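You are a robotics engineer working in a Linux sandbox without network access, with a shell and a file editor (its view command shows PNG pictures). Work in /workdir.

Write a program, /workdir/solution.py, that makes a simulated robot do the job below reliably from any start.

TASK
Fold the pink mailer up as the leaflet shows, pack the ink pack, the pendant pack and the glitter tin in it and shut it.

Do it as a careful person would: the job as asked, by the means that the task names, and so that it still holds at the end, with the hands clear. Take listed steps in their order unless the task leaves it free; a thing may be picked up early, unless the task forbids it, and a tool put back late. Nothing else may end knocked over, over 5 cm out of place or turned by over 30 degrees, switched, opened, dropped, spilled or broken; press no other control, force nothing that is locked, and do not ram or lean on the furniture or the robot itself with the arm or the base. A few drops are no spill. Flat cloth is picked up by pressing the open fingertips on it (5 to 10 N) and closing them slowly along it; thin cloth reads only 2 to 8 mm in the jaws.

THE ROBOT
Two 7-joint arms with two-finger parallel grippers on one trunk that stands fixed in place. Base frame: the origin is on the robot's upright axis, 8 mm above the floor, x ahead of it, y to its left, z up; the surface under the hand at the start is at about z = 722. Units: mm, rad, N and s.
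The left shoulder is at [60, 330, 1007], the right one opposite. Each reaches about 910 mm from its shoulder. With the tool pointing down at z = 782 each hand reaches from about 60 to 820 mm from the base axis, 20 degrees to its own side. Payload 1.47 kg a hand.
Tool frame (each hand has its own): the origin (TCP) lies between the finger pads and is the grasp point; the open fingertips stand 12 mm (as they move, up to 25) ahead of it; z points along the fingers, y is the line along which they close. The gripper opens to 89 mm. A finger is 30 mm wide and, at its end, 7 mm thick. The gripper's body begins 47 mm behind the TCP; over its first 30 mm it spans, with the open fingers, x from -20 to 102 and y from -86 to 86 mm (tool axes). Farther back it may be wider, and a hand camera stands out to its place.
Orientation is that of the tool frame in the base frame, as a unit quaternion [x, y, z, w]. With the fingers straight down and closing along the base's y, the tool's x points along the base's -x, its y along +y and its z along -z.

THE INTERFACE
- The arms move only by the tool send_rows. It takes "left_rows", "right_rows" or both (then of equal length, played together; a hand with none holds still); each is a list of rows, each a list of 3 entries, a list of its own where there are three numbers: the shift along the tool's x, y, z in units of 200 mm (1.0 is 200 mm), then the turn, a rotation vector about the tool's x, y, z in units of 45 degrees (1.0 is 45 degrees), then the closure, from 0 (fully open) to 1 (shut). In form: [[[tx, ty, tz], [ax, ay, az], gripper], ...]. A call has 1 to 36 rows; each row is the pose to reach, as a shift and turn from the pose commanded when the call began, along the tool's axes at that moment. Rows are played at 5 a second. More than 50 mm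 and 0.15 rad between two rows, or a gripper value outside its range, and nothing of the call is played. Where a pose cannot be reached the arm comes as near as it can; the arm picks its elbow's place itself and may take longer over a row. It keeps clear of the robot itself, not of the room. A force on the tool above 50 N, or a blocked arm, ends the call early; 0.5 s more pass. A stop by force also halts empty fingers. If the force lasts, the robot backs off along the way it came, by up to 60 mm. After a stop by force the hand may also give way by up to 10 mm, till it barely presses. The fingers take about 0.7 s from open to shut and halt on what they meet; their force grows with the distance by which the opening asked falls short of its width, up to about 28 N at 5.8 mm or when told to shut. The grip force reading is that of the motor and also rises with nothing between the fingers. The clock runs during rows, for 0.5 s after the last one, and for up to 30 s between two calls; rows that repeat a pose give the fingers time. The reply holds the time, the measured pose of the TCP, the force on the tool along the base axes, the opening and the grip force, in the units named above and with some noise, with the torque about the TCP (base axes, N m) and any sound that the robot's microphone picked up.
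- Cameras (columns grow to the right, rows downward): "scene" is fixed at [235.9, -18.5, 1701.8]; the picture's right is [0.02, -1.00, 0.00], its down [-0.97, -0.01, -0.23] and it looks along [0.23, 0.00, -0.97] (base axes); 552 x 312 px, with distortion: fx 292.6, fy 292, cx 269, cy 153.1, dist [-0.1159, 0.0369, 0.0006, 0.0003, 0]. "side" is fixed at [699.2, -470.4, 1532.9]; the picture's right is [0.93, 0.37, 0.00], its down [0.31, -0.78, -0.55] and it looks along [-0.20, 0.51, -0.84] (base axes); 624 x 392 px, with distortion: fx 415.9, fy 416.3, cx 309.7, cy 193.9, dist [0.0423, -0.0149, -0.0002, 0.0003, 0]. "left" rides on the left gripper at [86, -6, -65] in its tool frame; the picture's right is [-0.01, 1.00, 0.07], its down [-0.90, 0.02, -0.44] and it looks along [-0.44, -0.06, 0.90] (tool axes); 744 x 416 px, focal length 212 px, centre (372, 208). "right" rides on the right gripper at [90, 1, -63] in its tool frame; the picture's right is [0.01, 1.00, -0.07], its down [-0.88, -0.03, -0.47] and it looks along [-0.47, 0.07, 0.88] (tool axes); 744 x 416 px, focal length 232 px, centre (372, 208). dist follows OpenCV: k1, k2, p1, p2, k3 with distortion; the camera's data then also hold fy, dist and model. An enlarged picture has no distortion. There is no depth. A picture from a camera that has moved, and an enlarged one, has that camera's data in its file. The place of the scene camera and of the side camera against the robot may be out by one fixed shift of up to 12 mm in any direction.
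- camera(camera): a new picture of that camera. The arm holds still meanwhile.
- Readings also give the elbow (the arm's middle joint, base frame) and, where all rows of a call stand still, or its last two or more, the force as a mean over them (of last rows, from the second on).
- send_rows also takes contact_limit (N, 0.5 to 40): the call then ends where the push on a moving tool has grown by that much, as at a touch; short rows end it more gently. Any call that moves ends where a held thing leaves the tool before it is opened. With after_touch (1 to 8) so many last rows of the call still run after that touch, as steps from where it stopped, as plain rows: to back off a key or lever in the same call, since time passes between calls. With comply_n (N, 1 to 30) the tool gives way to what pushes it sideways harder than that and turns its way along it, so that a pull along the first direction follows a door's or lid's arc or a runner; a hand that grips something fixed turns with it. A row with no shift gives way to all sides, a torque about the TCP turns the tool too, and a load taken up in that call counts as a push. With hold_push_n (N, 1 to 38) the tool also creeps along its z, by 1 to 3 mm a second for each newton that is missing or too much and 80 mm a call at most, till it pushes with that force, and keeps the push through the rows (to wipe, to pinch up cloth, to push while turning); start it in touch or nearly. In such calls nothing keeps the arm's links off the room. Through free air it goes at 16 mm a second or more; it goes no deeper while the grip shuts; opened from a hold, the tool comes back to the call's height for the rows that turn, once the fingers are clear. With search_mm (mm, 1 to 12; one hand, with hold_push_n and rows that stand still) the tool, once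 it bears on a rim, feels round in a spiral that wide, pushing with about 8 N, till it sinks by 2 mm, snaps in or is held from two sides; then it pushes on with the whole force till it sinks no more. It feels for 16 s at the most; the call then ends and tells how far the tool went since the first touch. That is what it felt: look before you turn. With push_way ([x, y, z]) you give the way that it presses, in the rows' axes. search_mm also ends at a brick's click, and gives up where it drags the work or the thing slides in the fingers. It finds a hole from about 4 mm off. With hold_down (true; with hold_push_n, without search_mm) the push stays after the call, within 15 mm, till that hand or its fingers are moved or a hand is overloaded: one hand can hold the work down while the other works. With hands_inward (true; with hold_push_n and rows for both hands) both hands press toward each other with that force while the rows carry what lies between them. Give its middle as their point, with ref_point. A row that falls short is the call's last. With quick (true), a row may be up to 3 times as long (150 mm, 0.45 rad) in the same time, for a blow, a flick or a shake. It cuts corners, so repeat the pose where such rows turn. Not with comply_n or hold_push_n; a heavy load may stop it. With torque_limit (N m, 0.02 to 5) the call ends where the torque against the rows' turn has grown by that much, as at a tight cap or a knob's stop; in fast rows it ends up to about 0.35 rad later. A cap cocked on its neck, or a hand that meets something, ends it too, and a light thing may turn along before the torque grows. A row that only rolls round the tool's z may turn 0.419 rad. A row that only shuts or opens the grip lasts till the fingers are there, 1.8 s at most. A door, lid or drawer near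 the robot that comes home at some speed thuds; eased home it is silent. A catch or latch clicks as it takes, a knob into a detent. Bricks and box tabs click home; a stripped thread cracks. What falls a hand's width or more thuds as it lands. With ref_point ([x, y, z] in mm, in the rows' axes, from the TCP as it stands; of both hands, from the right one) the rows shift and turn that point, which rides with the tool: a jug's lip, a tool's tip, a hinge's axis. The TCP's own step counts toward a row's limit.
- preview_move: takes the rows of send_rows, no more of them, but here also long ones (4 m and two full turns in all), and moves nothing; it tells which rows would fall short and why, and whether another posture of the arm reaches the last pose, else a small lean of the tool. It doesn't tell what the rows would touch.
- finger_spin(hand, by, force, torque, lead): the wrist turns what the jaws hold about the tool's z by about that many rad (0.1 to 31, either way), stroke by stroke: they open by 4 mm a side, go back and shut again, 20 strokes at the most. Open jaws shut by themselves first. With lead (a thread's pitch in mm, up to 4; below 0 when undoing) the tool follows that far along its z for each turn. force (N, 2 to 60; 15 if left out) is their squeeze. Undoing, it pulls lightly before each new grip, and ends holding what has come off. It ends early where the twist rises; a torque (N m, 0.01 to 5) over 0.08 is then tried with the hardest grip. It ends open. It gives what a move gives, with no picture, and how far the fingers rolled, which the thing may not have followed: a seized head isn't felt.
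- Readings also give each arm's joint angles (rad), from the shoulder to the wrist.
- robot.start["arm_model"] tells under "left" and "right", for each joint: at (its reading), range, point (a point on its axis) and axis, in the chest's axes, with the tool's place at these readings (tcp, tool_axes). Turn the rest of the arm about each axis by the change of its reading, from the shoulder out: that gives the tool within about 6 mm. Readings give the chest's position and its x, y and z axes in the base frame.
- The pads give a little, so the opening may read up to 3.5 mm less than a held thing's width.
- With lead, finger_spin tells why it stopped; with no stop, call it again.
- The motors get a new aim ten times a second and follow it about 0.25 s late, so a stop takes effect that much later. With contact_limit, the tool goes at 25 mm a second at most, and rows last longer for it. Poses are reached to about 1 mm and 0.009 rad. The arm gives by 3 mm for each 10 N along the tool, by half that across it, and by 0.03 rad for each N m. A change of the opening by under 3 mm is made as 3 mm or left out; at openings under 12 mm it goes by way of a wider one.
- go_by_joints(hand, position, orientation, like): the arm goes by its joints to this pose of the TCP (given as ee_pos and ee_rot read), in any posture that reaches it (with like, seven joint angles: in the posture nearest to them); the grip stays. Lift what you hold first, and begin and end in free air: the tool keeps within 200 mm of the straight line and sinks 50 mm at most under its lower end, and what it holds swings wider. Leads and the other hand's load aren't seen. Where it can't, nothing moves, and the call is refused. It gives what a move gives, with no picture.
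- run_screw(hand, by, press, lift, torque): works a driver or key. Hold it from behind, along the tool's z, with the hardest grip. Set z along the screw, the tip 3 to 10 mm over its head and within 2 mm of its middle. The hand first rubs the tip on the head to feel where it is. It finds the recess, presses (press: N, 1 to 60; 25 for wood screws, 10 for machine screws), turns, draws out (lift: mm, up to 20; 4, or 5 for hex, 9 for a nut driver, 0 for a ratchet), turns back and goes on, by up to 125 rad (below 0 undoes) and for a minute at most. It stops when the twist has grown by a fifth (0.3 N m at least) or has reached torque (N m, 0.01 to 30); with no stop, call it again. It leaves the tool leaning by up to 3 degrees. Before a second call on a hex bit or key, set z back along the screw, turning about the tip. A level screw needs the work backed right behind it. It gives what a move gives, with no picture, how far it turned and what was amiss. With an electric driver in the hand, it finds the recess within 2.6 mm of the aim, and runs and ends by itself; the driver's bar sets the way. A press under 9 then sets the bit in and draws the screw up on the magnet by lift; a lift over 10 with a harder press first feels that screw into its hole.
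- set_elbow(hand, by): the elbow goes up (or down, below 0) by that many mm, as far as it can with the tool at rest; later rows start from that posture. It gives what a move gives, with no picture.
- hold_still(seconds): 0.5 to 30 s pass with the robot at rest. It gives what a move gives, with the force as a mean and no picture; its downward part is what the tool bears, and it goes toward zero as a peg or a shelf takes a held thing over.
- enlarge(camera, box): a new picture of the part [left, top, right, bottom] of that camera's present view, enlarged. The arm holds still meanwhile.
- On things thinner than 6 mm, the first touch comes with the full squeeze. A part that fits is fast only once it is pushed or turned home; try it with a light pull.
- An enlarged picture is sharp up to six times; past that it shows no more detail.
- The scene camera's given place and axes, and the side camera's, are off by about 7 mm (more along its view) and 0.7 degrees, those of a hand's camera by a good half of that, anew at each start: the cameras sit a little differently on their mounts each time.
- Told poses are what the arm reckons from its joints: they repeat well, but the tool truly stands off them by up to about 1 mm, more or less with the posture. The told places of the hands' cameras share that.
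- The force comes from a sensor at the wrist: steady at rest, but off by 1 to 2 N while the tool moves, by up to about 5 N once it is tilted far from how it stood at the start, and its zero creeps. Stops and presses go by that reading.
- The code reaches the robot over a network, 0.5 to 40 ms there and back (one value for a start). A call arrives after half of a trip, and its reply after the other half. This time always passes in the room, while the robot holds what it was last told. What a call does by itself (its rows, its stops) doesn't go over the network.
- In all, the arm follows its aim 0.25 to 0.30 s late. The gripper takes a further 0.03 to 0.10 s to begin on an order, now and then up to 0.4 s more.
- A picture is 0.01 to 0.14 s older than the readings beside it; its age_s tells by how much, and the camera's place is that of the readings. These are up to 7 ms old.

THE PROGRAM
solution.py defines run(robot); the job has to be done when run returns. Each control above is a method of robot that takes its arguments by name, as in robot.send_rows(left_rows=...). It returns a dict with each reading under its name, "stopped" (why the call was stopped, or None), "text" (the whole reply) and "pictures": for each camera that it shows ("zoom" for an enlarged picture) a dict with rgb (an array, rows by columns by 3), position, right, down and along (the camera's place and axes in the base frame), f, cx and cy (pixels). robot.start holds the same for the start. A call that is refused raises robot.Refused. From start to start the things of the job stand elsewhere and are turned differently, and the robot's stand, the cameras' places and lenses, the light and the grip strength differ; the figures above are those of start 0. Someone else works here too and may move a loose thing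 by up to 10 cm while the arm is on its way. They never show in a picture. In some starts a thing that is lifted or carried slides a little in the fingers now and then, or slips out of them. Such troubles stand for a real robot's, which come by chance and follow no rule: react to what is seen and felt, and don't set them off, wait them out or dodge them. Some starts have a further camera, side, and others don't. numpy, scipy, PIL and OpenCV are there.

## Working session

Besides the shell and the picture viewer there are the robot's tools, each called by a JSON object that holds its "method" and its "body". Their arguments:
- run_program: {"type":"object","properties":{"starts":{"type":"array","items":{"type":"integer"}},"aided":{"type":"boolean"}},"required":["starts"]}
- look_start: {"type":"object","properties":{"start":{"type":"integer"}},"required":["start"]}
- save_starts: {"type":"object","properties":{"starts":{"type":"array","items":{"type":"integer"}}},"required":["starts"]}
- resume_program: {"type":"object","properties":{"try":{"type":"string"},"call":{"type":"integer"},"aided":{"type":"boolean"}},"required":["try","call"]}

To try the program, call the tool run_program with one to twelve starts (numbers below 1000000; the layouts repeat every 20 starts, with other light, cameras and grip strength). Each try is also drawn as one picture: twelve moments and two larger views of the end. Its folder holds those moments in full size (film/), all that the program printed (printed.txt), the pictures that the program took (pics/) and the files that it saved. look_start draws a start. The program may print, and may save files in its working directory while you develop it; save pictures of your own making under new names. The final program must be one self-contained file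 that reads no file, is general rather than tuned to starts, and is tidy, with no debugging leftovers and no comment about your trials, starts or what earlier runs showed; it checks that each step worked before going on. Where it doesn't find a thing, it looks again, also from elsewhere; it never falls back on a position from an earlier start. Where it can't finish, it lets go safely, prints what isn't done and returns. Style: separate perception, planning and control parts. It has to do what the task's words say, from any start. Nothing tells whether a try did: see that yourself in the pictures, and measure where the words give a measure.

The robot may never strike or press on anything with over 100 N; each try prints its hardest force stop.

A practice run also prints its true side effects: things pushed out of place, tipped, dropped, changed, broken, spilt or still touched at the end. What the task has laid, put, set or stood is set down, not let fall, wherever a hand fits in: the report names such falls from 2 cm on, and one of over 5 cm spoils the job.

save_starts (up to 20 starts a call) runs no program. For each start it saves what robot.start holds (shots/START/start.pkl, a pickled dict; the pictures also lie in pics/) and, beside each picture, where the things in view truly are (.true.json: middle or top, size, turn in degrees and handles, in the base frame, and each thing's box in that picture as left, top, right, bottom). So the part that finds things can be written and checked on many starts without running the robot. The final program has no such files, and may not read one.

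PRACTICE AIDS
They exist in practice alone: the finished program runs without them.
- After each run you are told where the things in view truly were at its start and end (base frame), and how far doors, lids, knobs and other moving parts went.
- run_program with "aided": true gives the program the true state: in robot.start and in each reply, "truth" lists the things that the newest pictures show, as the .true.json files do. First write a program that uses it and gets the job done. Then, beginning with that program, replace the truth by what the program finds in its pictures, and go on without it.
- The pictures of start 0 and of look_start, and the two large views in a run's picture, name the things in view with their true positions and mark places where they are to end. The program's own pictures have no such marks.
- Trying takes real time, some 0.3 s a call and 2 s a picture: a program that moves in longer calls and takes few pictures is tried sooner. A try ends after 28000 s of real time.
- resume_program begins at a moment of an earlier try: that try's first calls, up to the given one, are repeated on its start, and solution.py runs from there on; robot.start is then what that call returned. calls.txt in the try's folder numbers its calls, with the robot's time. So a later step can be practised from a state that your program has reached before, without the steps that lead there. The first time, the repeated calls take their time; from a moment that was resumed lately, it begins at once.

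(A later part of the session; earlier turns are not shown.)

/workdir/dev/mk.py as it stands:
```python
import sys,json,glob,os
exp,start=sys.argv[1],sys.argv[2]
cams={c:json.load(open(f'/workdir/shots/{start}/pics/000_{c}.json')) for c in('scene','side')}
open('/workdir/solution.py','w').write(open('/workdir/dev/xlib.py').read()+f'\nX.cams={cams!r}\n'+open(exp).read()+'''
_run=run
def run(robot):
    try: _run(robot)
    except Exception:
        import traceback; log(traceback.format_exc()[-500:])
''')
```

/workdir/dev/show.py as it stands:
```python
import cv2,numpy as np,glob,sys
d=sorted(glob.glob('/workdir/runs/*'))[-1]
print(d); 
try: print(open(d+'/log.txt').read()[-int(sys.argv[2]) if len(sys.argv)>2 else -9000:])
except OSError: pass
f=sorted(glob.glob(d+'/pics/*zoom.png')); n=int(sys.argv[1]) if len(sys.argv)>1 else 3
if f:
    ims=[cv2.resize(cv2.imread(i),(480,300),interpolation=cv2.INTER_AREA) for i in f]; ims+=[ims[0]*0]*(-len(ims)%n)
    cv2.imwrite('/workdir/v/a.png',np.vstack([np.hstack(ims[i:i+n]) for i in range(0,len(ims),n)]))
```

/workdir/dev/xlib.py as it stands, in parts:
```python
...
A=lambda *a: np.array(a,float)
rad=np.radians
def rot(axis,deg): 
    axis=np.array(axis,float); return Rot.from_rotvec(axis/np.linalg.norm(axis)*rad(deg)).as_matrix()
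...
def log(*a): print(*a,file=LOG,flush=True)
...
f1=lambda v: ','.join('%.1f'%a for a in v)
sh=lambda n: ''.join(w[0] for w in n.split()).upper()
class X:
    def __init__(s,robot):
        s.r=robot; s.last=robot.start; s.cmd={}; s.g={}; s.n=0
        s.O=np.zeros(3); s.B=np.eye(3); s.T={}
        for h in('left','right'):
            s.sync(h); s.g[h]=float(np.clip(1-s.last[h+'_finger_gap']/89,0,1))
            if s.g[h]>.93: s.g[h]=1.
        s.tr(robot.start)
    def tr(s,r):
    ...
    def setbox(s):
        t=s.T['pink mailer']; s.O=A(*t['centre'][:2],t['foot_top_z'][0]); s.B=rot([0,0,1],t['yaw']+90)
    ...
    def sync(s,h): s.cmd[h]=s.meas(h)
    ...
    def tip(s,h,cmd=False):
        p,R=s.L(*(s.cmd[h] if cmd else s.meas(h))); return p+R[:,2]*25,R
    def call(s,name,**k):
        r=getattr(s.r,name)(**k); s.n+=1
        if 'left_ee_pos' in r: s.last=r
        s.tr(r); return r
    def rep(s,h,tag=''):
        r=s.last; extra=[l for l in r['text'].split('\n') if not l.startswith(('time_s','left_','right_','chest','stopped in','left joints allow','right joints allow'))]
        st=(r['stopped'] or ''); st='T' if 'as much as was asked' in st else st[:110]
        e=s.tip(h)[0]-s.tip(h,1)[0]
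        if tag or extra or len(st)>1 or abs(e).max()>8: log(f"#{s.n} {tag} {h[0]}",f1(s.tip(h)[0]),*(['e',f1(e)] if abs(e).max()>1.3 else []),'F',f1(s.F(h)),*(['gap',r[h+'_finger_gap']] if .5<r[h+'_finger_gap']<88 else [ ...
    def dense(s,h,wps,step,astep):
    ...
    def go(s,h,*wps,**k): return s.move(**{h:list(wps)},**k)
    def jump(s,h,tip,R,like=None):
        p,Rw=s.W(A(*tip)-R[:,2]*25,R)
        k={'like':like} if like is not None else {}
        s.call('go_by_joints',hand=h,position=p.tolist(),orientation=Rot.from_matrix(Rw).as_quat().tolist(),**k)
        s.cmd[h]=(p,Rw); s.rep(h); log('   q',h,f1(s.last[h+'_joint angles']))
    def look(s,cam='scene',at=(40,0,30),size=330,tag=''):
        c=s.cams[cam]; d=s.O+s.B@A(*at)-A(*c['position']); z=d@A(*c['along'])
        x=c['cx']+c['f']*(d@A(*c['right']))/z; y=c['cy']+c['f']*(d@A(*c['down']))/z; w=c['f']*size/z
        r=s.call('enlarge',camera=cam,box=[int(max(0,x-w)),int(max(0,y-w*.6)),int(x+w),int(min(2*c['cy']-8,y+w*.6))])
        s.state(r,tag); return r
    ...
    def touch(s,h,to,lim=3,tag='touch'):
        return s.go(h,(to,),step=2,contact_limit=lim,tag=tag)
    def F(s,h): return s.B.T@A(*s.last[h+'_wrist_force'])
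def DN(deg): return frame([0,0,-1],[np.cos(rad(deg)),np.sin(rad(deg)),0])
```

```bash
cd /workdir; python3 - <<'E'
s=open('dev/xlib.py').read()
s=s.replace("st,' '.join(extra)[:160])","*(['oF',f1(s.F(OT[h]))] if abs(s.F(OT[h])).max()>2 else []),st,' '.join(extra)[:160])")
s=s.replace("class X:","OT={'left':'right','right':'left'}\nclass X:")
open('dev/xlib.py','w').write(s)
E
cat > dev/e2.py <<'E'
def run(robot):
    x=X(robot); x.setbox()
    x.jump('left',[30,70,200],DN(80),like=[1.15,-.3,-.6,2.0,-.2,1.3,2.4])
    x.jump('right',[-100,-70,200],DN(-90),like=[1.15,-.3,-.6,2.0,-.2,1.3,2.4])
    x.go('left',([30,70,15],None,1),([30,70,5],None,1))
    x.go('left',*[([30,70,5],)]*4,hold_push_n=25,hold_down=True,tag='hold')
    def lift(R,g,off,angs,name):
        x.setbox(); x.O[2]=728
        P=lambda u,w: A(u,-60,w)+off
        x.go('right',(P(-144,30),R,g),(P(-144,8),R,g))
        x.touch('right',P(-144,-8),2,''); z0=x.tip('right')[0][2]-off[2]
        x.go('right',(P(-144,z0+1.2),))
        x.touch('right',P(-130,z0+.5),7,'edge'); u0=x.tip('right')[0][0]-off[0]; log(name,'z0 u0 z',f1([z0,u0,x.tip('right')[0][2]-off[2]]))
        r=-71.4-u0-1.5
        for a in angs:
            x.go('right',(P(-71.4-r*np.cos(rad(a))-1.5*np.sin(rad(a)),z0+.3+r*np.sin(rad(a))),),step=3,tag=f'a{a}')
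        x.look('side',(-40,0,30),200); a=x.T['front wall']['now']
        x.go('right',(x.tip('right')[0]-A(30,0,0),),step=5)
        x.look('side',(-40,0,30),200,'released'); return a
    lift(DN(-135),1,A(-14,0,0),(0,4,8),'corner')
    R=rot([0,1,0],-3)@DN(-90); off=R[:,1]*np.sign(R[0,1])*44.5+R[:,2]*13
    if lift(R,0,off,(0,3,6,10,15,20,25,30,35,40,45),'pad')<5 and x.T['front wall']['now']<5: return
    if x.T['front wall']['now']<12: return
    R=rot([0,1,0],-20)@DN(-90)
    x.go('right',([-160,-60,80],),([-160,-60,80],R,1),([-160,-60,5],R,1))
    for top in(70,90,110,130):
        for a in range(30,top+1,20):
            rr=50; t=8
            x.go('right',([-71.4-rr*np.cos(rad(a))-t*np.sin(rad(a)),-60,1.5+rr*np.sin(rad(a))-t*np.cos(rad(a))],),step=6,tag=f'a{a}')
        x.look('side',(-40,0,30),200,f'top{top}')
        x.go('right',([-110,-60,45],),([-160,-60,12],),step=10)
        x.look('side',(-40,0,30),200,'released')
    x.call('hold_still',seconds=20)
    x.look('side',(-40,0,30),200,'later')
E
python3 dev/mk.py dev/e2.py 1
```

```text
(no output)
```

{"method": "run_program", "body": {"starts": [1], "aided": true}}

```text
start 1: the program ran to its end; ended at 44 s after 32 calls; force stops 0; side effects: gift mailer is still touched; picture: runs/007_start1/film.png
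truly, at the start (base frame, mm): pink mailer middle [401.0, -6.0, 729.0], turned -96.0 degrees; ink pack middle [584.0, -274.0, 737.0], turned 99.0 degrees; pink mailer inside top [405.0, -6.0, 731.0], turned -96.0 degrees; pendant pack middle [732.0, 191.0, 736.0], turned 12.0 degrees; glitter tin middle [573.0, 238.0, 736.0], turned -98.0 degrees; pink mailer right back ear middle [489.0, -159.0, 729.0], turned to 0.0 degrees (shut 90.0, open 0.0); pink mailer right outer wall middle [385.0, -153.0, 729.0], turned to 0.0 degrees (shut 90.0, open 0.0); pink mailer right wall top middle [381.0, -190.0, 729.0], turned to 0.0 degrees (shut 90.0, open 0.0); pink mailer right inner wall middle [377.0, -226.0, 729.0], turned to 0.0 degrees (shut 90.0, open 0.0); pink mailer left wall top middle [420.0, 178.0, 729.0], turned to 0.0 degrees (shut 90.0, open 0.0); pink mailer left outer wall middle [417.0, 141.0, 729.0], turned to 0.0 degrees (shut 90.0, open 0.0); pink mailer left inner wall middle [424.0, 214.0, 729.0], turned to 0.0 degrees (shut 90.0, open 0.0); pink mailer left back ear middle [520.0, 124.0, 729.0], turned to 0.0 degrees (shut 90.0, open 0.0); pink mailer back wall middle [506.0, -17.0, 729.0], turned to -0.0 degrees (shut 90.0, open 0.0); pink mailer right front ear middle [282.0, -136.0, 729.0], turned to -0.0 degrees (shut 90.0, open 0.0); pink mailer right lid wing middle [597.0, -156.0, 729.0], turned to 0.0 degrees (shut 90.0, open 0.0)
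truly, at the end (base frame, mm): pink mailer middle [403.0, -7.0, 729.0], turned -96.0 degrees; ink pack middle [584.0, -274.0, 737.0], turned 99.0 degrees; pink mailer inside top [407.0, -8.0, 731.0], turned -96.0 degrees; pendant pack middle [732.0, 191.0, 736.0], turned 12.0 degrees; glitter tin middle [573.0, 238.0, 736.0], turned -98.0 degrees; pink mailer front wall middle [298.0, 4.0, 730.0], turned to 0.0 degrees (shut 90.0, open 0.0); pink mailer left outer wall middle [418.0, 139.0, 730.0], turned to 0.0 degrees (shut 90.0, open 0.0); pink mailer right front ear middle [284.0, -138.0, 730.0], turned to 0.0 degrees (shut 90.0, open 0.0); pink mailer back wall middle [508.0, -19.0, 729.0], turned to 0.0 degrees (shut 90.0, open 0.0); pink mailer left back ear middle [521.0, 123.0, 730.0], turned to 0.0 degrees (shut 90.0, open 0.0); pink mailer left wall top middle [422.0, 177.0, 730.0], turned to -0.0 degrees (shut 90.0, open 0.0); pink mailer right outer wall middle [387.0, -154.0, 730.0], turned to 0.0 degrees (shut 90.0, open 0.0); pink mailer left front ear middle [314.0, 145.0, 730.0], turned to 0.0 degrees (shut 90.0, open 0.0); pink mailer left inner wall middle [426.0, 213.0, 730.0], turned to -0.0 degrees (shut 90.0, open 0.0); pink mailer right wall top middle [383.0, -191.0, 730.0], turned to -0.0 degrees (shut 90.0, open 0.0); pink mailer left lid wing middle [626.0, 97.0, 730.0], turned to 0.0 degrees (shut 90.0, open 0.0)
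truly, parts that move: pink mailer right back ear turns from 90 (shut) to 0 (open) degrees: 0 at the start, 0 to 0 on the way, 0 at the end; pink mailer right outer wall turns from 90 (shut) to 0 (open) degrees: 0 at the start, 0 to 0 on the way, 0 at the end; pink mailer right wall top turns from 90 (shut) to 0 (open) degrees: 0 at the start, 0 to 0 on the way, -0 at the end; pink mailer right inner wall turns from 90 (shut) to 0 (open) degrees: 0 at the start, 0 to 0 on the way, -0 at the end; pink mailer left wall top turns from 90 (shut) to 0 (open) degrees: 0 at the start, 0 to 0 on the way, -0 at the end; pink mailer left outer wall turns from 90 (shut) to 0 (open) degrees: 0 at the start, 0 to 0 on the way, 0 at the end; pink mailer left inner wall turns from 90 (shut) to 0 (open) degrees: 0 at the start, 0 to 0 on the way, -0 at the end; pink mailer left back ear turns from 90 (shut) to 0 (open) degrees: 0 at the start, 0 to 0 on the way, 0 at the end
```

```bash
cd /workdir; python3 dev/show.py 4
```

```text
/workdir/runs/007_start1
   q left 0.7,-0.0,-0.1,2.1,-0.0,1.1,1.9
   q right 1.0,-0.4,-0.1,2.5,-0.1,1.1,2.6
#4 hold l 31.1,69.1,1.8 F -9.2,4.8,25.3  
#8 edge r -153.5,-59.1,1.6 F -0.1,-1.1,3.5 oF -8.4,5.3,24.9 T 
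corner z0 u0 z -0.6,-139.5,1.6
#9 a0 r -153.2,-59.1,0.1 F -2.0,1.0,3.3 oF -8.4,5.4,25.2  
#10 a4 r -152.9,-60.9,2.9 e -0.9,-0.9,-1.4 F -0.1,0.1,0.2 oF -8.6,5.4,25.1  
#11 a8 r -152.4,-60.5,7.6 e -0.8,-0.5,-1.4 F 0.0,0.0,0.1 oF -8.5,5.3,25.2  
#12 LOOK  [402.0, -7.0, 729.0] -96.0 0
#14 LOOK released [402.0, -7.0, 729.0] -96.0 0
#18 edge r -91.8,-60.1,-8.4 F 0.7,0.4,1.7 oF -8.0,5.0,24.8 T 
pad z0 u0 z 0.3,-136.9,2.3
#19 a0 r -92.1,-60.0,-8.8 e -1.8,-0.0,1.3 F -2.1,-0.1,6.9 oF -7.5,4.8,24.2  
#20 a3 r -90.5,-60.9,-7.8 F -0.6,0.4,1.1 oF -7.9,5.1,24.5  
#21 a6 r -90.0,-61.1,-5.2 e 0.1,-1.1,-1.8 F -0.2,0.2,0.2 oF -7.7,5.1,24.7  
#22 a10 r -89.6,-60.4,-0.2 F 0.1,-0.2,-0.3 oF -7.9,4.9,24.8  
#23 a15 r -89.5,-61.0,5.1 e -1.0,-1.0,-1.4 F -0.1,0.1,0.0 oF -7.9,4.9,24.8  
#24 a20 r -87.3,-60.1,10.3 e -0.4,-0.1,-1.5 F -0.0,0.1,-0.2 oF -7.8,4.8,24.9  
#25 a25 r -85.7,-60.5,15.4 e -0.8,-0.5,-1.5 F -0.1,0.1,-0.1 oF -7.8,5.0,25.0  
#26 a30 r -83.1,-60.4,20.8 F 0.0,0.0,0.0 oF -7.8,4.9,24.8  
#27 a35 r -80.5,-60.4,25.6 F -0.0,0.2,0.1 oF -7.6,4.7,24.8  
#28 a40 r -76.9,-60.0,29.8 F -0.2,-0.0,-0.2 oF -7.4,4.8,24.7  
#29 a45 r -73.6,-61.4,34.3 e -1.0,-1.4,-0.8 F -0.1,0.4,0.0 oF -7.2,4.7,23.9  
#30 LOOK  [403.0, -7.0, 729.0] -96.0 0
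#32 LOOK released [403.0, -7.0, 729.0] -96.0 0
```

```bash
cd /workdir; cat > dev/e3.py <<'E'
def run(robot):
    x=X(robot); x.setbox()
    x.jump('left',[30,70,200],DN(80),like=[1.15,-.3,-.6,2.0,-.2,1.3,2.4])
    x.jump('right',[0,-250,200],DN(180),like=[1.15,-.3,-.6,2.0,-.2,1.3,-2.4])
    x.go('left',([0,0,15],None,1),([0,0,5],None,1))
    x.go('left',*[([0,0,5],)]*4,hold_push_n=30,hold_down=True,tag='hold')
    def lift(R,g,press,name):
        x.setbox(); x.O[2]=728
        if g==1: pts=[A(a,b,0) for a in(-15.5,15.5) for b in(-6,6)]
        else: sg=-np.sign(R[1,1]); pts=[A(a,sg*b,-13) for a in(-15.5,15.5) for b in(44.5,50.5)]
        pts=np.array([R@p for p in pts]); off=-A(0,pts[:,1].max(),pts[:,2].min()); off[0]=-pts[pts[:,1]>pts[:,1].max()-.5,0].mean()
        P=lambda v,w: A(0,v,w)+off
        x.go('right',(P(-260,30),R,g),(P(-260,6),R,g),(P(-260,6),R,g))
        x.touch('right',P(-260,-8),2,''); z0=x.tip('right')[0][2]-off[2]
        s=f'{name} z0 {z0:.1f}:'
        def rec():
            t=x.tip('right')[0]-off; F=x.F('right'); return f' ({t[1]+254:.1f} {t[2]-z0:.1f}|{F[1]:.1f} {F[2]:.1f})'
        for v in np.arange(-256,-248,1.):
            x.go('right',(P(v,z0-press),),step=.7); s+=rec()
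            F=x.F('right')
            if -F[1]>7+.7*max(0,F[2]): break
        s+='\n    up'
        for w in(0,2,4,8,14):
            x.go('right',(P(v+w*w/200,z0+w),),step=1); s+=rec()
        log(s)
        x.look('side',(0,-220,30),120)
        x.go('right',(x.tip('right')[0]-A(0,30,0),),step=5)
        x.look('side',(0,-220,30),160,'released')
        if x.T['right inner wall']['centre'][2]>731:
            x.go('right',([0,-290,50],DN(180),1),([0,-240,50],)); x.touch('right',[0,-240,-5],8,''); x.go('right',([0,-240,40],))
            x.look('side',(0,-220,30),160,'flattened')
    T=lambda a: rot([1,0,0],a)
    lift(T(4)@DN(180),0,2,'pad4')
    lift(T(12)@DN(180),0,2,'pad12')
    lift(DN(180),1,2,'outer')
    lift(T(-10)@DN(180),1,2,'outer-10')
    lift(DN(135),1,2,'corner')
    lift(DN(90),1,2,'narrow')
    lift(T(-8)@DN(90),1,2,'narrow-8')
E
python3 dev/mk.py dev/e3.py 1
```

```text
(no output)
```

{"method": "run_program", "body": {"starts": [1], "aided": true}}

```text
start 1: the program ran to its end; ended at 154 s after 130 calls; force stops 0; side effects: gift mailer is still touched; picture: runs/008_start1/film.png
truly, at the start (base frame, mm): pink mailer middle [401.0, -6.0, 729.0], turned -96.0 degrees; ink pack middle [584.0, -274.0, 737.0], turned 99.0 degrees; pink mailer inside top [405.0, -6.0, 731.0], turned -96.0 degrees; pendant pack middle [732.0, 191.0, 736.0], turned 12.0 degrees; glitter tin middle [573.0, 238.0, 736.0], turned -98.0 degrees; pink mailer right back ear middle [489.0, -159.0, 729.0], turned to 0.0 degrees (shut 90.0, open 0.0); pink mailer right outer wall middle [385.0, -153.0, 729.0], turned to 0.0 degrees (shut 90.0, open 0.0); pink mailer right wall top middle [381.0, -190.0, 729.0], turned to 0.0 degrees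 (shut 90.0, open 0.0); pink mailer right inner wall middle [377.0, -226.0, 729.0], turned to 0.0 degrees (shut 90.0, open 0.0); pink mailer left wall top middle [420.0, 178.0, 729.0], turned to 0.0 degrees (shut 90.0, open 0.0); pink mailer left outer wall middle [417.0, 141.0, 729.0], turned to 0.0 degrees (shut 90.0, open 0.0); pink mailer left inner wall middle [424.0, 214.0, 729.0], turned to 0.0 degrees (shut 90.0, open 0.0); pink mailer left back ear middle [520.0, 124.0, 729.0], turned to 0.0 degrees (shut 90.0, open 0.0); pink mailer back wall middle [506.0, -17.0, 729.0], turned to -0.0 degrees (shut 90.0, open 0.0); pink mailer right front ear middle [282.0, -136.0, 729.0], turned to -0.0 degrees (shut 90.0, open 0.0); pink mailer right lid wing middle [597.0, -156.0, 729.0], turned to 0.0 degrees (shut 90.0, open 0.0)
truly, at the end (base frame, mm): pink mailer middle [403.0, -8.0, 729.0], turned -96.0 degrees; ink pack middle [584.0, -274.0, 737.0], turned 99.0 degrees; pink mailer inside top [407.0, -8.0, 731.0], turned -96.0 degrees; pendant pack middle [732.0, 191.0, 736.0], turned 12.0 degrees; glitter tin middle [573.0, 238.0, 736.0], turned -98.0 degrees; pink mailer right inner wall middle [379.0, -228.0, 731.0], turned to 0.6 degrees (shut 90.0, open 0.0); pink mailer front wall middle [298.0, 4.0, 730.0], turned to 0.0 degrees (shut 90.0, open 0.0); pink mailer back wall middle [508.0, -19.0, 729.0], turned to 0.0 degrees (shut 90.0, open 0.0); pink mailer right wall top middle [383.0, -191.0, 730.0], turned to 0.4 degrees (shut 90.0, open 0.0); pink mailer right outer wall middle [387.0, -154.0, 730.0], turned to 0.4 degrees (shut 90.0, open 0.0); pink mailer left outer wall middle [419.0, 139.0, 730.0], turned to 0.0 degrees (shut 90.0, open 0.0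); pink mailer right back ear middle [491.0, -160.0, 729.0], turned to 0.0 degrees (shut 90.0, open 0.0); pink mailer right front ear middle [284.0, -138.0, 730.0], turned to 0.0 degrees (shut 90.0, open 0.0); pink mailer left back ear middle [522.0, 123.0, 729.0], turned to 0.0 degrees (shut 90.0, open 0.0); pink mailer left front ear middle [315.0, 145.0, 730.0], turned to 0.0 degrees (shut 90.0, open 0.0); pink mailer left wall top middle [423.0, 176.0, 730.0], turned to -0.0 degrees (shut 90.0, open 0.0)
truly, parts that move: pink mailer right back ear turns from 90 (shut) to 0 (open) degrees: 0 at the start, 0 to 0 on the way, 0 at the end; pink mailer right outer wall turns from 90 (shut) to 0 (open) degrees: 0 at the start, 0 to 1.9 on the way, 0.4 at the end; pink mailer right wall top turns from 90 (shut) to 0 (open) degrees: 0 at the start, 0 to 6.5 on the way, 0.4 at the end; pink mailer right inner wall turns from 90 (shut) to 0 (open) degrees: 0 at the start, 0 to 6.5 on the way, 0.6 at the end; pink mailer left wall top turns from 90 (shut) to 0 (open) degrees: 0 at the start, 0 to 0 on the way, -0 at the end; pink mailer left outer wall turns from 90 (shut) to 0 (open) degrees: 0 at the start, 0 to 0 on the way, 0 at the end; pink mailer left inner wall turns from 90 (shut) to 0 (open) degrees: 0 at the start, 0 to 0 on the way, 0 at the end; pink mailer left back ear turns from 90 (shut) to 0 (open) degrees: 0 at the start, 0 to 0 on the way, 0 at the end
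```

```bash
cd /workdir; python3 dev/show.py 4
```

```text
/workdir/runs/008_start1
   q left 0.7,-0.0,-0.1,2.1,-0.0,1.1,1.9
   q right 1.0,-0.6,-0.7,2.5,-0.4,1.2,-2.5
#4 hold l 1.6,-1.2,1.7 F -9.6,7.9,30.9  
pad4 z0 -0.2: (-4.4 -0.7|-5.1 11.9) (-3.5 -0.5|-5.2 9.8) (-3.5 -0.7|-6.9 13.1) (-1.3 -0.7|-4.8 9.1) (-1.0 -0.9|-6.5 12.2) (-1.1 -0.9|-6.4 12.6) (-0.3 -1.0|-8.9 13.6) (-0.2 -1.0|-10.4 10.9)
    up (-0.1 -0.6|-10.6 6.3) (-0.1 0.7|-10.4 0.1) (0.3 2.7|-8.7 0.3) (0.5 6.4|-8.5 0.6) (1.7 13.1|-8.4 0.6)
#20 LOOK  [402.0, -7.0, 729.0] -96.0 0 RIW=6 RWT=6
#22 LOOK released [402.0, -7.0, 729.0] -96.0 0 RIW=1 RWT=1
pad12 z0 0.3: (-3.8 -0.8|-3.5 5.9) (-3.0 -0.7|-3.8 7.3) (-1.5 -0.8|-3.4 6.9) (-0.7 -0.9|-3.7 7.5) (-0.1 -0.6|-3.0 4.4) (0.0 -0.7|-5.3 6.1) (0.0 -1.0|-7.9 8.5) (0.1 -0.9|-9.5 5.7)
    up (0.2 -0.5|-9.3 1.5) (0.5 1.6|-9.3 -0.3) (0.8 3.3|-9.2 -0.1) (0.9 7.5|-9.2 0.1) (2.0 13.4|-9.2 0.7)
#38 LOOK  [402.0, -7.0, 729.0] -96.0 0 RIW=5 ROW=2 RWT=5
#40 LOOK released [402.0, -7.0, 729.0] -96.0 0 RIW=1 RWT=1
outer z0 -0.5: (-3.6 -0.2|-7.3 15.9) (-2.1 -0.2|-6.3 13.3) (-2.1 -0.2|-6.9 13.1) (-1.2 -0.2|-6.9 12.4) (-0.8 -0.2|-8.6 12.5) (-0.5 -0.2|-11.5 15.0) (-0.4 -0.2|-11.2 14.7) (-0.3 -0.2|-13.4 14.3)
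    up (-0.1 0.1|-10.9 0.1) (0.0 1.6|-11.2 0.1) (0.1 3.3|-10.7 0.3) (0.8 7.8|-11.0 0.9) (1.6 13.3|-11.0 1.2)
#56 LOOK  [402.0, -7.0, 729.0] -96.0 0 RIW=6 RWT=6
#58 LOOK released [402.0, -7.0, 729.0] -96.0 0 RIW=1
outer-10 z0 -0.6: (-4.9 -0.5|-5.7 13.3) (-3.3 -0.4|-5.9 12.0) (-3.3 -0.5|-5.8 11.8) (-2.3 -0.4|-5.9 10.7) (-1.4 -0.3|-6.3 10.9) (-1.2 -0.4|-10.1 12.2) (-1.3 -0.4|-9.9 12.2) (-1.1 -0.3|-12.9 14.3)
    up (-0.8 -0.0|-10.7 4.1) (-0.5 0.9|-9.8 0.3) (-0.6 2.4|-10.5 0.3) (-0.5 6.7|-10.6 0.5) (0.8 13.4|-9.9 1.1)
#74 LOOK  [402.0, -7.0, 729.0] -96.0 0 RIW=6 RWT=6
#76 LOOK released [402.0, -7.0, 729.0] -96.0 0 RIW=1 RWT=1
corner z0 -0.7: (-5.0 0.0|-6.5 15.0) (-3.5 -0.1|-6.4 13.5) (-2.4 -0.1|-6.6 12.7) (-1.6 0.0|-6.5 11.6) (-0.6 0.0|-6.5 11.4) (-0.2 0.0|-7.7 11.9) (0.2 0.0|-9.9 11.4) (0.3 0.0|-10.7 11.5)
    up (0.5 0.7|-8.0 0.2) (0.4 2.0|-8.5 0.1) (0.8 4.3|-8.2 0.3) (1.2 8.4|-7.8 0.3) (2.2 13.8|-8.3 0.7)
#92 LOOK  [403.0, -7.0, 729.0] -96.0 0 RIW=5 ROW=1 RWT=5
#94 LOOK released [403.0, -7.0, 729.0] -96.0 0 RIW=1 RWT=1
narrow z0 -0.5: (-4.7 -0.3|-6.6 15.2) (-4.7 -0.3|-8.9 18.5) (-1.2 -0.1|-5.6 15.5) (-1.2 -0.1|-6.6 15.7) (-0.9 -0.1|-8.1 15.1) (-0.7 -0.1|-8.7 15.4) (-0.0 -0.1|-8.8 15.4) (-0.1 -0.1|-11.6 18.1)
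    up (-0.1 0.0|-9.4 4.0) (0.1 1.0|-8.7 0.2) (0.1 2.9|-8.8 -0.2) (0.5 7.2|-9.1 0.3) (1.4 13.4|-10.6 1.1)
#110 LOOK  [403.0, -7.0, 729.0] -96.0 0 RIW=6 RWT=6
#112 LOOK released [403.0, -7.0, 729.0] -96.0 0 RIW=1 RWT=1
narrow-8 z0 -0.5: (-3.6 -0.0|-5.3 8.9) (-2.0 -0.1|-5.3 8.4) (-1.1 -0.3|-5.1 8.7) (-0.8 -0.3|-6.2 9.1) (-0.8 -0.2|-8.7 9.9) (-0.8 -0.2|-8.7 9.8) (-0.7 -0.3|-12.1 16.7) (-0.7 -0.2|-13.9 17.3)
    up (-0.7 -0.1|-12.3 7.5) (-0.6 0.4|-10.8 0.4) (-0.6 2.7|-10.5 0.5) (-0.1 7.0|-10.4 0.8) (1.0 13.1|-10.6 1.3)
#128 LOOK  [403.0, -8.0, 729.0] -96.0 0 RIW=6 RWT=6
#130 LOOK released [403.0, -8.0, 729.0] -96.0 0 RIW=1
```

```bash
cd /workdir
cat > dev/e4.py <<'E'
def run(robot):
    x=X(robot); x.setbox()
    x.jump('left',[30,70,200],DN(80),like=[1.15,-.3,-.6,2.0,-.2,1.3,2.4])
    x.jump('right',[-120,-80,200],DN(180),like=[1.15,-.3,-.6,2.0,-.2,1.3,-2.4])
    x.go('left',([40,70,15],None,1),([40,70,5],None,1))
    x.go('left',*[([40,70,5],)]*4,hold_push_n=30,hold_down=True,tag='hold')
    V=-60
    P=lambda u,w: A(u-15.5,V,w)
    x.go('right',(P(-143,30),DN(180),1),(P(-143,5),))
    x.go('right',(P(-143,-2),),(P(-135.5,-2),),step=1.5,tag='edge')
    arc=lambda a,r: (P(-71.4-r*np.cos(rad(a)),-.3+r*np.sin(rad(a))),)
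    x.go('right',*[arc(a,65.5) for a in range(0,31,3)],step=4,tag='30')
    x.go('right',(P(-110,30),),step=4,tag='under')
    def LK(t): x.look('side',(-60,0,30),170,t); return x.T['front wall']['now']
    def force(t):
        x.call('hold_still',seconds=1); log('   F',np.round(x.F('right')-F0,2).tolist()); return LK(t)
    F0=np.zeros(3)
    force('p')
    x.go('right',(P(-125,12),),(P(-141,3),),step=4); a=force('rel')
    if a<6: return
    for top in(60,90,110,130,150):
        w=[(P(-141,3),),(P(-125,20),),(P(-110,30),)]
        for b in range(50,top+1,10):
            w.append((P(-71.4-50*np.cos(rad(b))-1.5*np.sin(rad(b)),1.5+50*np.sin(rad(b))-1.5*np.cos(rad(b))),) if b>=90 else (P(-72.9-67*np.cos(rad(b)),b/2),))
        x.go('right',*w,step=8); force(f'top{top}')
        x.go('right',*w[::-1],step=8); force('rel')
        if top==90:
            x.call('hold_still',seconds=15); LK('later')
    x.call('hold_still',seconds=15); LK('later')
E
python3 dev/mk.py dev/e4.py 1
```

```text
(no output)
```

{"method": "run_program", "body": {"starts": [1], "aided": true}}

```text
start 1: the program ran to its end; ended at 25 s after 13 calls; force stops 0; side effects: gift mailer is still touched; picture: runs/009_start1/film.png
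truly, at the start (base frame, mm): pink mailer middle [401.0, -6.0, 729.0], turned -96.0 degrees; ink pack middle [584.0, -274.0, 737.0], turned 99.0 degrees; pink mailer inside top [405.0, -6.0, 731.0], turned -96.0 degrees; pendant pack middle [732.0, 191.0, 736.0], turned 12.0 degrees; glitter tin middle [573.0, 238.0, 736.0], turned -98.0 degrees; pink mailer right back ear middle [489.0, -159.0, 729.0], turned to 0.0 degrees (shut 90.0, open 0.0); pink mailer right outer wall middle [385.0, -153.0, 729.0], turned to 0.0 degrees (shut 90.0, open 0.0); pink mailer right wall top middle [381.0, -190.0, 729.0], turned to 0.0 degrees (shut 90.0, open 0.0); pink mailer right inner wall middle [377.0, -226.0, 729.0], turned to 0.0 degrees (shut 90.0, open 0.0); pink mailer left wall top middle [420.0, 178.0, 729.0], turned to 0.0 degrees (shut 90.0, open 0.0); pink mailer left outer wall middle [417.0, 141.0, 729.0], turned to 0.0 degrees (shut 90.0, open 0.0); pink mailer left inner wall middle [424.0, 214.0, 729.0], turned to 0.0 degrees (shut 90.0, open 0.0); pink mailer left back ear middle [520.0, 124.0, 729.0], turned to 0.0 degrees (shut 90.0, open 0.0); pink mailer back wall middle [506.0, -17.0, 729.0], turned to -0.0 degrees (shut 90.0, open 0.0); pink mailer right front ear middle [282.0, -136.0, 729.0], turned to -0.0 degrees (shut 90.0, open 0.0); pink mailer right lid wing middle [597.0, -156.0, 729.0], turned to 0.0 degrees (shut 90.0, open 0.0)
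truly, at the end (base frame, mm): pink mailer middle [403.0, -7.0, 729.0], turned -96.0 degrees; ink pack middle [584.0, -274.0, 737.0], turned 99.0 degrees; pink mailer inside top [407.0, -8.0, 731.0], turned -96.0 degrees; pendant pack middle [732.0, 191.0, 736.0], turned 12.0 degrees; glitter tin middle [573.0, 238.0, 736.0], turned -98.0 degrees; pink mailer front wall middle [298.0, 4.0, 730.0], turned to 0.0 degrees (shut 90.0, open 0.0); pink mailer left outer wall middle [418.0, 139.0, 730.0], turned to 0.0 degrees (shut 90.0, open 0.0); pink mailer back wall middle [508.0, -19.0, 729.0], turned to 0.0 degrees (shut 90.0, open 0.0); pink mailer left back ear middle [522.0, 123.0, 730.0], turned to 0.0 degrees (shut 90.0, open 0.0); pink mailer right front ear middle [284.0, -138.0, 730.0], turned to 0.0 degrees (shut 90.0, open 0.0); pink mailer left wall top middle [422.0, 176.0, 730.0], turned to -0.0 degrees (shut 90.0, open 0.0); pink mailer left inner wall middle [426.0, 213.0, 730.0], turned to -0.0 degrees (shut 90.0, open 0.0); pink mailer left front ear middle [314.0, 145.0, 730.0], turned to 0.0 degrees (shut 90.0, open 0.0); pink mailer left lid wing middle [626.0, 97.0, 730.0], turned to 0.0 degrees (shut 90.0, open 0.0); pink mailer right outer wall middle [387.0, -154.0, 730.0], turned to 0.0 degrees (shut 90.0, open 0.0); pink mailer lid middle [611.0, -29.0, 730.0], turned to -0.0 degrees (shut 90.0, open 0.0)
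truly, parts that move: pink mailer right back ear turns from 90 (shut) to 0 (open) degrees: 0 at the start, 0 to 0 on the way, 0 at the end; pink mailer right outer wall turns from 90 (shut) to 0 (open) degrees: 0 at the start, 0 to 0 on the way, 0 at the end; pink mailer right wall top turns from 90 (shut) to 0 (open) degrees: 0 at the start, 0 to 0 on the way, 0 at the end; pink mailer right inner wall turns from 90 (shut) to 0 (open) degrees: 0 at the start, 0 to 0 on the way, 0 at the end; pink mailer left wall top turns from 90 (shut) to 0 (open) degrees: 0 at the start, 0 to 0 on the way, -0 at the end; pink mailer left outer wall turns from 90 (shut) to 0 (open) degrees: 0 at the start, 0 to 0 on the way, 0 at the end; pink mailer left inner wall turns from 90 (shut) to 0 (open) degrees: 0 at the start, 0 to 0 on the way, -0 at the end; pink mailer left back ear turns from 90 (shut) to 0 (open) degrees: 0 at the start, 0 to 0 on the way, 0 at the end
```

```bash
cd /workdir; python3 dev/show.py 4
```

```text
/workdir/runs/009_start1
   q left 0.7,-0.0,-0.1,2.1,-0.0,1.1,1.9
   q right 1.2,-0.5,-0.3,2.5,-0.2,1.1,-2.0
#4 hold l 41.3,69.6,1.7 F -11.0,6.4,31.8  
#6 edge r -152.6,-59.8,-0.8 e -1.6,0.2,1.2 F -3.7,-0.8,3.7 oF -9.2,5.6,29.9  
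#7 30 r -143.8,-60.0,32.1 F -0.1,-0.1,0.0 oF -9.5,5.7,30.6  
#8 under r -125.5,-60.3,29.9 F -0.2,0.2,0.3 oF -9.2,5.6,30.1  
   F [-0.3, -0.03, 0.1]
#10 LOOK p [403.0, -7.0, 729.0] -96.0 0
   F [0.22, -0.18, 0.0]
#13 LOOK rel [403.0, -7.0, 729.0] -96.0 0
```

```bash
cd /workdir; cat >> dev/xlib.py <<'E'
def catch(x,h,p,d,need=6,far=14):
    """tip from p along d on the table till the edge pushes back; returns the command"""
    p=A(*p); d=A(*d)
    for k in np.arange(2,far,1.5):
        x.go(h,(p+d*k,),step=1); F=x.F(h)
        if F[2]<5: p[2]-=.5
        if -F@d>need+.5*max(0,F[2]): break
    x.rep(h,'caught'); return x.tip(h)[0],x.tip(h,1)[0]
E
python3 - <<'E'
s=open('dev/e4.py').read()
s=s.replace("x.go('right',(P(-143,-2),),(P(-135.5,-2),),step=1.5,tag='edge')","x.go('right',(P(-143,-2),),step=1.5); m,c=catch(x,'right',P(-143,-2.5),[1,0,0]); x.O=x.O+x.B@A(m[0]+15.5+139,0,0); pre=c[0]-m[0]")
s=s.replace("arc(a,65.5)","arc(a,67.6-pre)")
open('dev/e4.py','w').write(s)
E
python3 dev/mk.py dev/e4.py 1
```

```text
(no output)
```

{"method": "run_program", "body": {"starts": [1], "aided": true}}

```text
start 1: the program ran to its end; ended at 32 s after 21 calls; force stops 0; side effects: gift mailer is still touched; picture: runs/010_start1/film.png
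truly, at the start (base frame, mm): pink mailer middle [401.0, -6.0, 729.0], turned -96.0 degrees; ink pack middle [584.0, -274.0, 737.0], turned 99.0 degrees; pink mailer inside top [405.0, -6.0, 731.0], turned -96.0 degrees; pendant pack middle [732.0, 191.0, 736.0], turned 12.0 degrees; glitter tin middle [573.0, 238.0, 736.0], turned -98.0 degrees; pink mailer right back ear middle [489.0, -159.0, 729.0], turned to 0.0 degrees (shut 90.0, open 0.0); pink mailer right outer wall middle [385.0, -153.0, 729.0], turned to 0.0 degrees (shut 90.0, open 0.0); pink mailer right wall top middle [381.0, -190.0, 729.0], turned to 0.0 degrees (shut 90.0, open 0.0); pink mailer right inner wall middle [377.0, -226.0, 729.0], turned to 0.0 degrees (shut 90.0, open 0.0); pink mailer left wall top middle [420.0, 178.0, 729.0], turned to 0.0 degrees (shut 90.0, open 0.0); pink mailer left outer wall middle [417.0, 141.0, 729.0], turned to 0.0 degrees (shut 90.0, open 0.0); pink mailer left inner wall middle [424.0, 214.0, 729.0], turned to 0.0 degrees (shut 90.0, open 0.0); pink mailer left back ear middle [520.0, 124.0, 729.0], turned to 0.0 degrees (shut 90.0, open 0.0); pink mailer back wall middle [506.0, -17.0, 729.0], turned to -0.0 degrees (shut 90.0, open 0.0); pink mailer right front ear middle [282.0, -136.0, 729.0], turned to -0.0 degrees (shut 90.0, open 0.0); pink mailer right lid wing middle [597.0, -156.0, 729.0], turned to 0.0 degrees (shut 90.0, open 0.0)
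truly, at the end (base frame, mm): pink mailer middle [406.0, -9.0, 729.0], turned -95.0 degrees; ink pack middle [584.0, -274.0, 737.0], turned 99.0 degrees; pink mailer inside top [410.0, -9.0, 731.0], turned -95.0 degrees; pendant pack middle [732.0, 191.0, 736.0], turned 12.0 degrees; glitter tin middle [573.0, 238.0, 736.0], turned -98.0 degrees; pink mailer front wall middle [301.0, 0.0, 730.0], turned to 0.7 degrees (shut 90.0, open 0.0); pink mailer left outer wall middle [419.0, 138.0, 730.0], turned to 0.0 degrees (shut 90.0, open 0.0); pink mailer back wall middle [511.0, -18.0, 729.0], turned to 0.0 degrees (shut 90.0, open 0.0); pink mailer left back ear middle [523.0, 124.0, 730.0], turned to 0.0 degrees (shut 90.0, open 0.0); pink mailer right front ear middle [290.0, -142.0, 730.0], turned to 0.0 degrees (shut 90.0, open 0.0); pink mailer left wall top middle [422.0, 175.0, 730.0], turned to -0.0 degrees (shut 90.0, open 0.0); pink mailer left inner wall middle [426.0, 212.0, 730.0], turned to -0.0 degrees (shut 90.0, open 0.0); pink mailer left front ear middle [315.0, 142.0, 730.0], turned to 0.0 degrees (shut 90.0, open 0.0); pink mailer left lid wing middle [628.0, 100.0, 730.0], turned to 0.0 degrees (shut 90.0, open 0.0); pink mailer right outer wall middle [393.0, -156.0, 730.0], turned to -0.0 degrees (shut 90.0, open 0.0); pink mailer lid middle [615.0, -27.0, 730.0], turned to -0.0 degrees (shut 90.0, open 0.0)
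truly, parts that move: pink mailer right back ear turns from 90 (shut) to 0 (open) degrees: 0 at the start, 0 to 0 on the way, 0 at the end; pink mailer right outer wall turns from 90 (shut) to 0 (open) degrees: 0 at the start, 0 to 0 on the way, -0 at the end; pink mailer right wall top turns from 90 (shut) to 0 (open) degrees: 0 at the start, 0 to 0 on the way, 0 at the end; pink mailer right inner wall turns from 90 (shut) to 0 (open) degrees: 0 at the start, 0 to 0 on the way, 0 at the end; pink mailer left wall top turns from 90 (shut) to 0 (open) degrees: 0 at the start, 0 to 0 on the way, -0 at the end; pink mailer left outer wall turns from 90 (shut) to 0 (open) degrees: 0 at the start, 0 to 0 on the way, 0 at the end; pink mailer left inner wall turns from 90 (shut) to 0 (open) degrees: 0 at the start, 0 to 0 on the way, -0 at the end; pink mailer left back ear turns from 90 (shut) to 0 (open) degrees: 0 at the start, 0 to 0 on the way, 0 at the end
```

```bash
cd /workdir; python3 dev/show.py 4
```

```text
/workdir/runs/010_start1
   q left 0.7,-0.0,-0.1,2.1,-0.0,1.1,1.9
   q right 1.2,-0.5,-0.3,2.5,-0.2,1.1,-2.0
#4 hold l 41.3,69.6,1.7 F -11.0,6.4,31.8  
#14 caught r -149.8,-60.5,-0.6 e -3.8,-0.5,1.9 F -9.1,-1.2,7.6 oF -6.6,4.5,28.2  
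#15 30 r -142.0,-59.4,32.3 F 0.3,0.0,0.1 oF -7.2,4.6,30.7  
#16 under r -125.6,-60.4,30.5 F -0.3,-0.1,0.0 oF -7.4,4.4,30.6  
   F [-0.08, -0.21, 0.1]
#18 LOOK p [406.0, -9.0, 729.0] -95.0 0 FW=1
   F [0.12, -0.19, 0.3]
#21 LOOK rel [406.0, -9.0, 729.0] -95.0 0 FW=1
```

```bash
cd /workdir; sed -i "s/\[40,70,/[50,20,/g; s/V=-60/V=20/; s/\[-120,-80,200\]/[-150,-40,200]/; s/67.6-pre)/67.6-pre-a*.05)/" dev/e4.py; python3 dev/mk.py dev/e4.py 1
```

```text
(no output)
```

{"method": "run_program", "body": {"starts": [1], "aided": true}}

```text
start 1: the program ran to its end; ended at 32 s after 21 calls; force stops 0; side effects: gift mailer is still touched; picture: runs/011_start1/film.png
truly, at the start (base frame, mm): pink mailer middle [401.0, -6.0, 729.0], turned -96.0 degrees; ink pack middle [584.0, -274.0, 737.0], turned 99.0 degrees; pink mailer inside top [405.0, -6.0, 731.0], turned -96.0 degrees; pendant pack middle [732.0, 191.0, 736.0], turned 12.0 degrees; glitter tin middle [573.0, 238.0, 736.0], turned -98.0 degrees; pink mailer right back ear middle [489.0, -159.0, 729.0], turned to 0.0 degrees (shut 90.0, open 0.0); pink mailer right outer wall middle [385.0, -153.0, 729.0], turned to 0.0 degrees (shut 90.0, open 0.0); pink mailer right wall top middle [381.0, -190.0, 729.0], turned to 0.0 degrees (shut 90.0, open 0.0); pink mailer right inner wall middle [377.0, -226.0, 729.0], turned to 0.0 degrees (shut 90.0, open 0.0); pink mailer left wall top middle [420.0, 178.0, 729.0], turned to 0.0 degrees (shut 90.0, open 0.0); pink mailer left outer wall middle [417.0, 141.0, 729.0], turned to 0.0 degrees (shut 90.0, open 0.0); pink mailer left inner wall middle [424.0, 214.0, 729.0], turned to 0.0 degrees (shut 90.0, open 0.0); pink mailer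 left back ear middle [520.0, 124.0, 729.0], turned to 0.0 degrees (shut 90.0, open 0.0); pink mailer back wall middle [506.0, -17.0, 729.0], turned to -0.0 degrees (shut 90.0, open 0.0); pink mailer right front ear middle [282.0, -136.0, 729.0], turned to -0.0 degrees (shut 90.0, open 0.0); pink mailer right lid wing middle [597.0, -156.0, 729.0], turned to 0.0 degrees (shut 90.0, open 0.0)
truly, at the end (base frame, mm): pink mailer middle [406.0, -10.0, 729.0], turned -96.0 degrees; ink pack middle [584.0, -274.0, 737.0], turned 99.0 degrees; pink mailer inside top [410.0, -10.0, 731.0], turned -96.0 degrees; pendant pack middle [732.0, 191.0, 736.0], turned 12.0 degrees; glitter tin middle [573.0, 238.0, 736.0], turned -98.0 degrees; pink mailer front wall middle [302.0, 1.0, 730.0], turned to 0.0 degrees (shut 90.0, open 0.0); pink mailer back wall middle [511.0, -21.0, 729.0], turned to 0.0 degrees (shut 90.0, open 0.0); pink mailer left front ear middle [318.0, 143.0, 730.0], turned to 0.0 degrees (shut 90.0, open 0.0); pink mailer left back ear middle [525.0, 121.0, 730.0], turned to 0.0 degrees (shut 90.0, open 0.0); pink mailer left outer wall middle [422.0, 137.0, 730.0], turned to 0.0 degrees (shut 90.0, open 0.0); pink mailer lid middle [615.0, -32.0, 729.0], turned to -0.0 degrees (shut 90.0, open 0.0); pink mailer right back ear middle [495.0, -162.0, 730.0], turned to 0.0 degrees (shut 90.0, open 0.0); pink mailer left wall top middle [426.0, 174.0, 730.0], turned to -0.0 degrees (shut 90.0, open 0.0); pink mailer right outer wall middle [391.0, -156.0, 730.0], turned to 0.0 degrees (shut 90.0, open 0.0); pink mailer right front ear middle [288.0, -140.0, 730.0], turned to 0.0 degrees (shut 90.0, open 0.0); pink mailer left lid wing middle [630.0, 95.0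, 730.0], turned to 0.0 degrees (shut 90.0, open 0.0)
truly, parts that move: pink mailer right back ear turns from 90 (shut) to 0 (open) degrees: 0 at the start, 0 to 0 on the way, 0 at the end; pink mailer right outer wall turns from 90 (shut) to 0 (open) degrees: 0 at the start, 0 to 0 on the way, 0 at the end; pink mailer right wall top turns from 90 (shut) to 0 (open) degrees: 0 at the start, 0 to 0 on the way, 0 at the end; pink mailer right inner wall turns from 90 (shut) to 0 (open) degrees: 0 at the start, 0 to 0 on the way, 0 at the end; pink mailer left wall top turns from 90 (shut) to 0 (open) degrees: 0 at the start, 0 to 0 on the way, -0 at the end; pink mailer left outer wall turns from 90 (shut) to 0 (open) degrees: 0 at the start, 0 to 0 on the way, 0 at the end; pink mailer left inner wall turns from 90 (shut) to 0 (open) degrees: 0 at the start, 0 to 0 on the way, -0 at the end; pink mailer left back ear turns from 90 (shut) to 0 (open) degrees: 0 at the start, 0 to 0 on the way, 0 at the end
```

```bash
cd /workdir; python3 dev/show.py 4
```

```text
/workdir/runs/011_start1
   q left 0.7,-0.0,-0.1,2.1,-0.0,1.1,1.9
   q right 1.3,-0.4,-0.2,2.5,-0.1,1.1,-1.9
#4 hold l 51.9,18.6,1.8 F -10.7,6.3,31.1  
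#14 caught r -150.9,20.5,-0.6 e -4.9,0.5,2.4 F -8.2,-1.1,6.9 oF -6.9,4.7,28.7  
#15 30 r -139.7,19.8,30.8 F -0.2,-0.1,-0.1 oF -5.2,4.1,28.9  
#16 under r -125.8,20.5,30.1 F -0.2,-0.1,0.2 oF -4.9,3.8,29.2  
   F [-0.31, 0.07, 0.2]
#18 LOOK p [406.0, -10.0, 729.0] -96.0 0
   F [0.13, -0.29, 0.0]
#21 LOOK rel [406.0, -10.0, 729.0] -96.0 0
```

```bash
cd /workdir; cat >> dev/xlib.py <<'E'
def hold(x,h,p,n=30,bias=(0,0,0)):
    x.go(h,([p[0],p[1],15],None,1),([p[0],p[1],5],None,1))
    x.go(h,*[([p[0],p[1],5],)]*3,hold_push_n=n,hold_down=True,tag='hold')
    for i in range(2):
        d=(x.F(h)-A(*bias))*A(1,1,0)/5
        R=x.tip(h)[1]
        x.call('send_rows',**{h+'_rows':[[(R.T@d/200*k).tolist(),[0,0,0],1] for k in(.5,1,1)]},hold_push_n=n,hold_down=True); x.sync(h); x.rep(h,'hold')
E
python3 - <<'E'
s=open('dev/e4.py').read()
a=s.index("    x.go('left',([50"); b=s.index("    V=20")
s=s[:a]+"    hold(x,'left',[50,20],30,(4,0,0))\n"+s[b:]
s=s.replace("    x.go('right',*[arc(a,67.6-pre-a*.05) for a in range(0,31,3)],step=4,tag='30')","    for a in(-1,0,1.5,3,6,10,15,20,25,30): x.go('right',arc(a,67.6-pre),step=1,tag=f'a{a}')")
open('dev/e4.py','w').write(s)
E
python3 dev/mk.py dev/e4.py 1
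```

```text
(no output)
```

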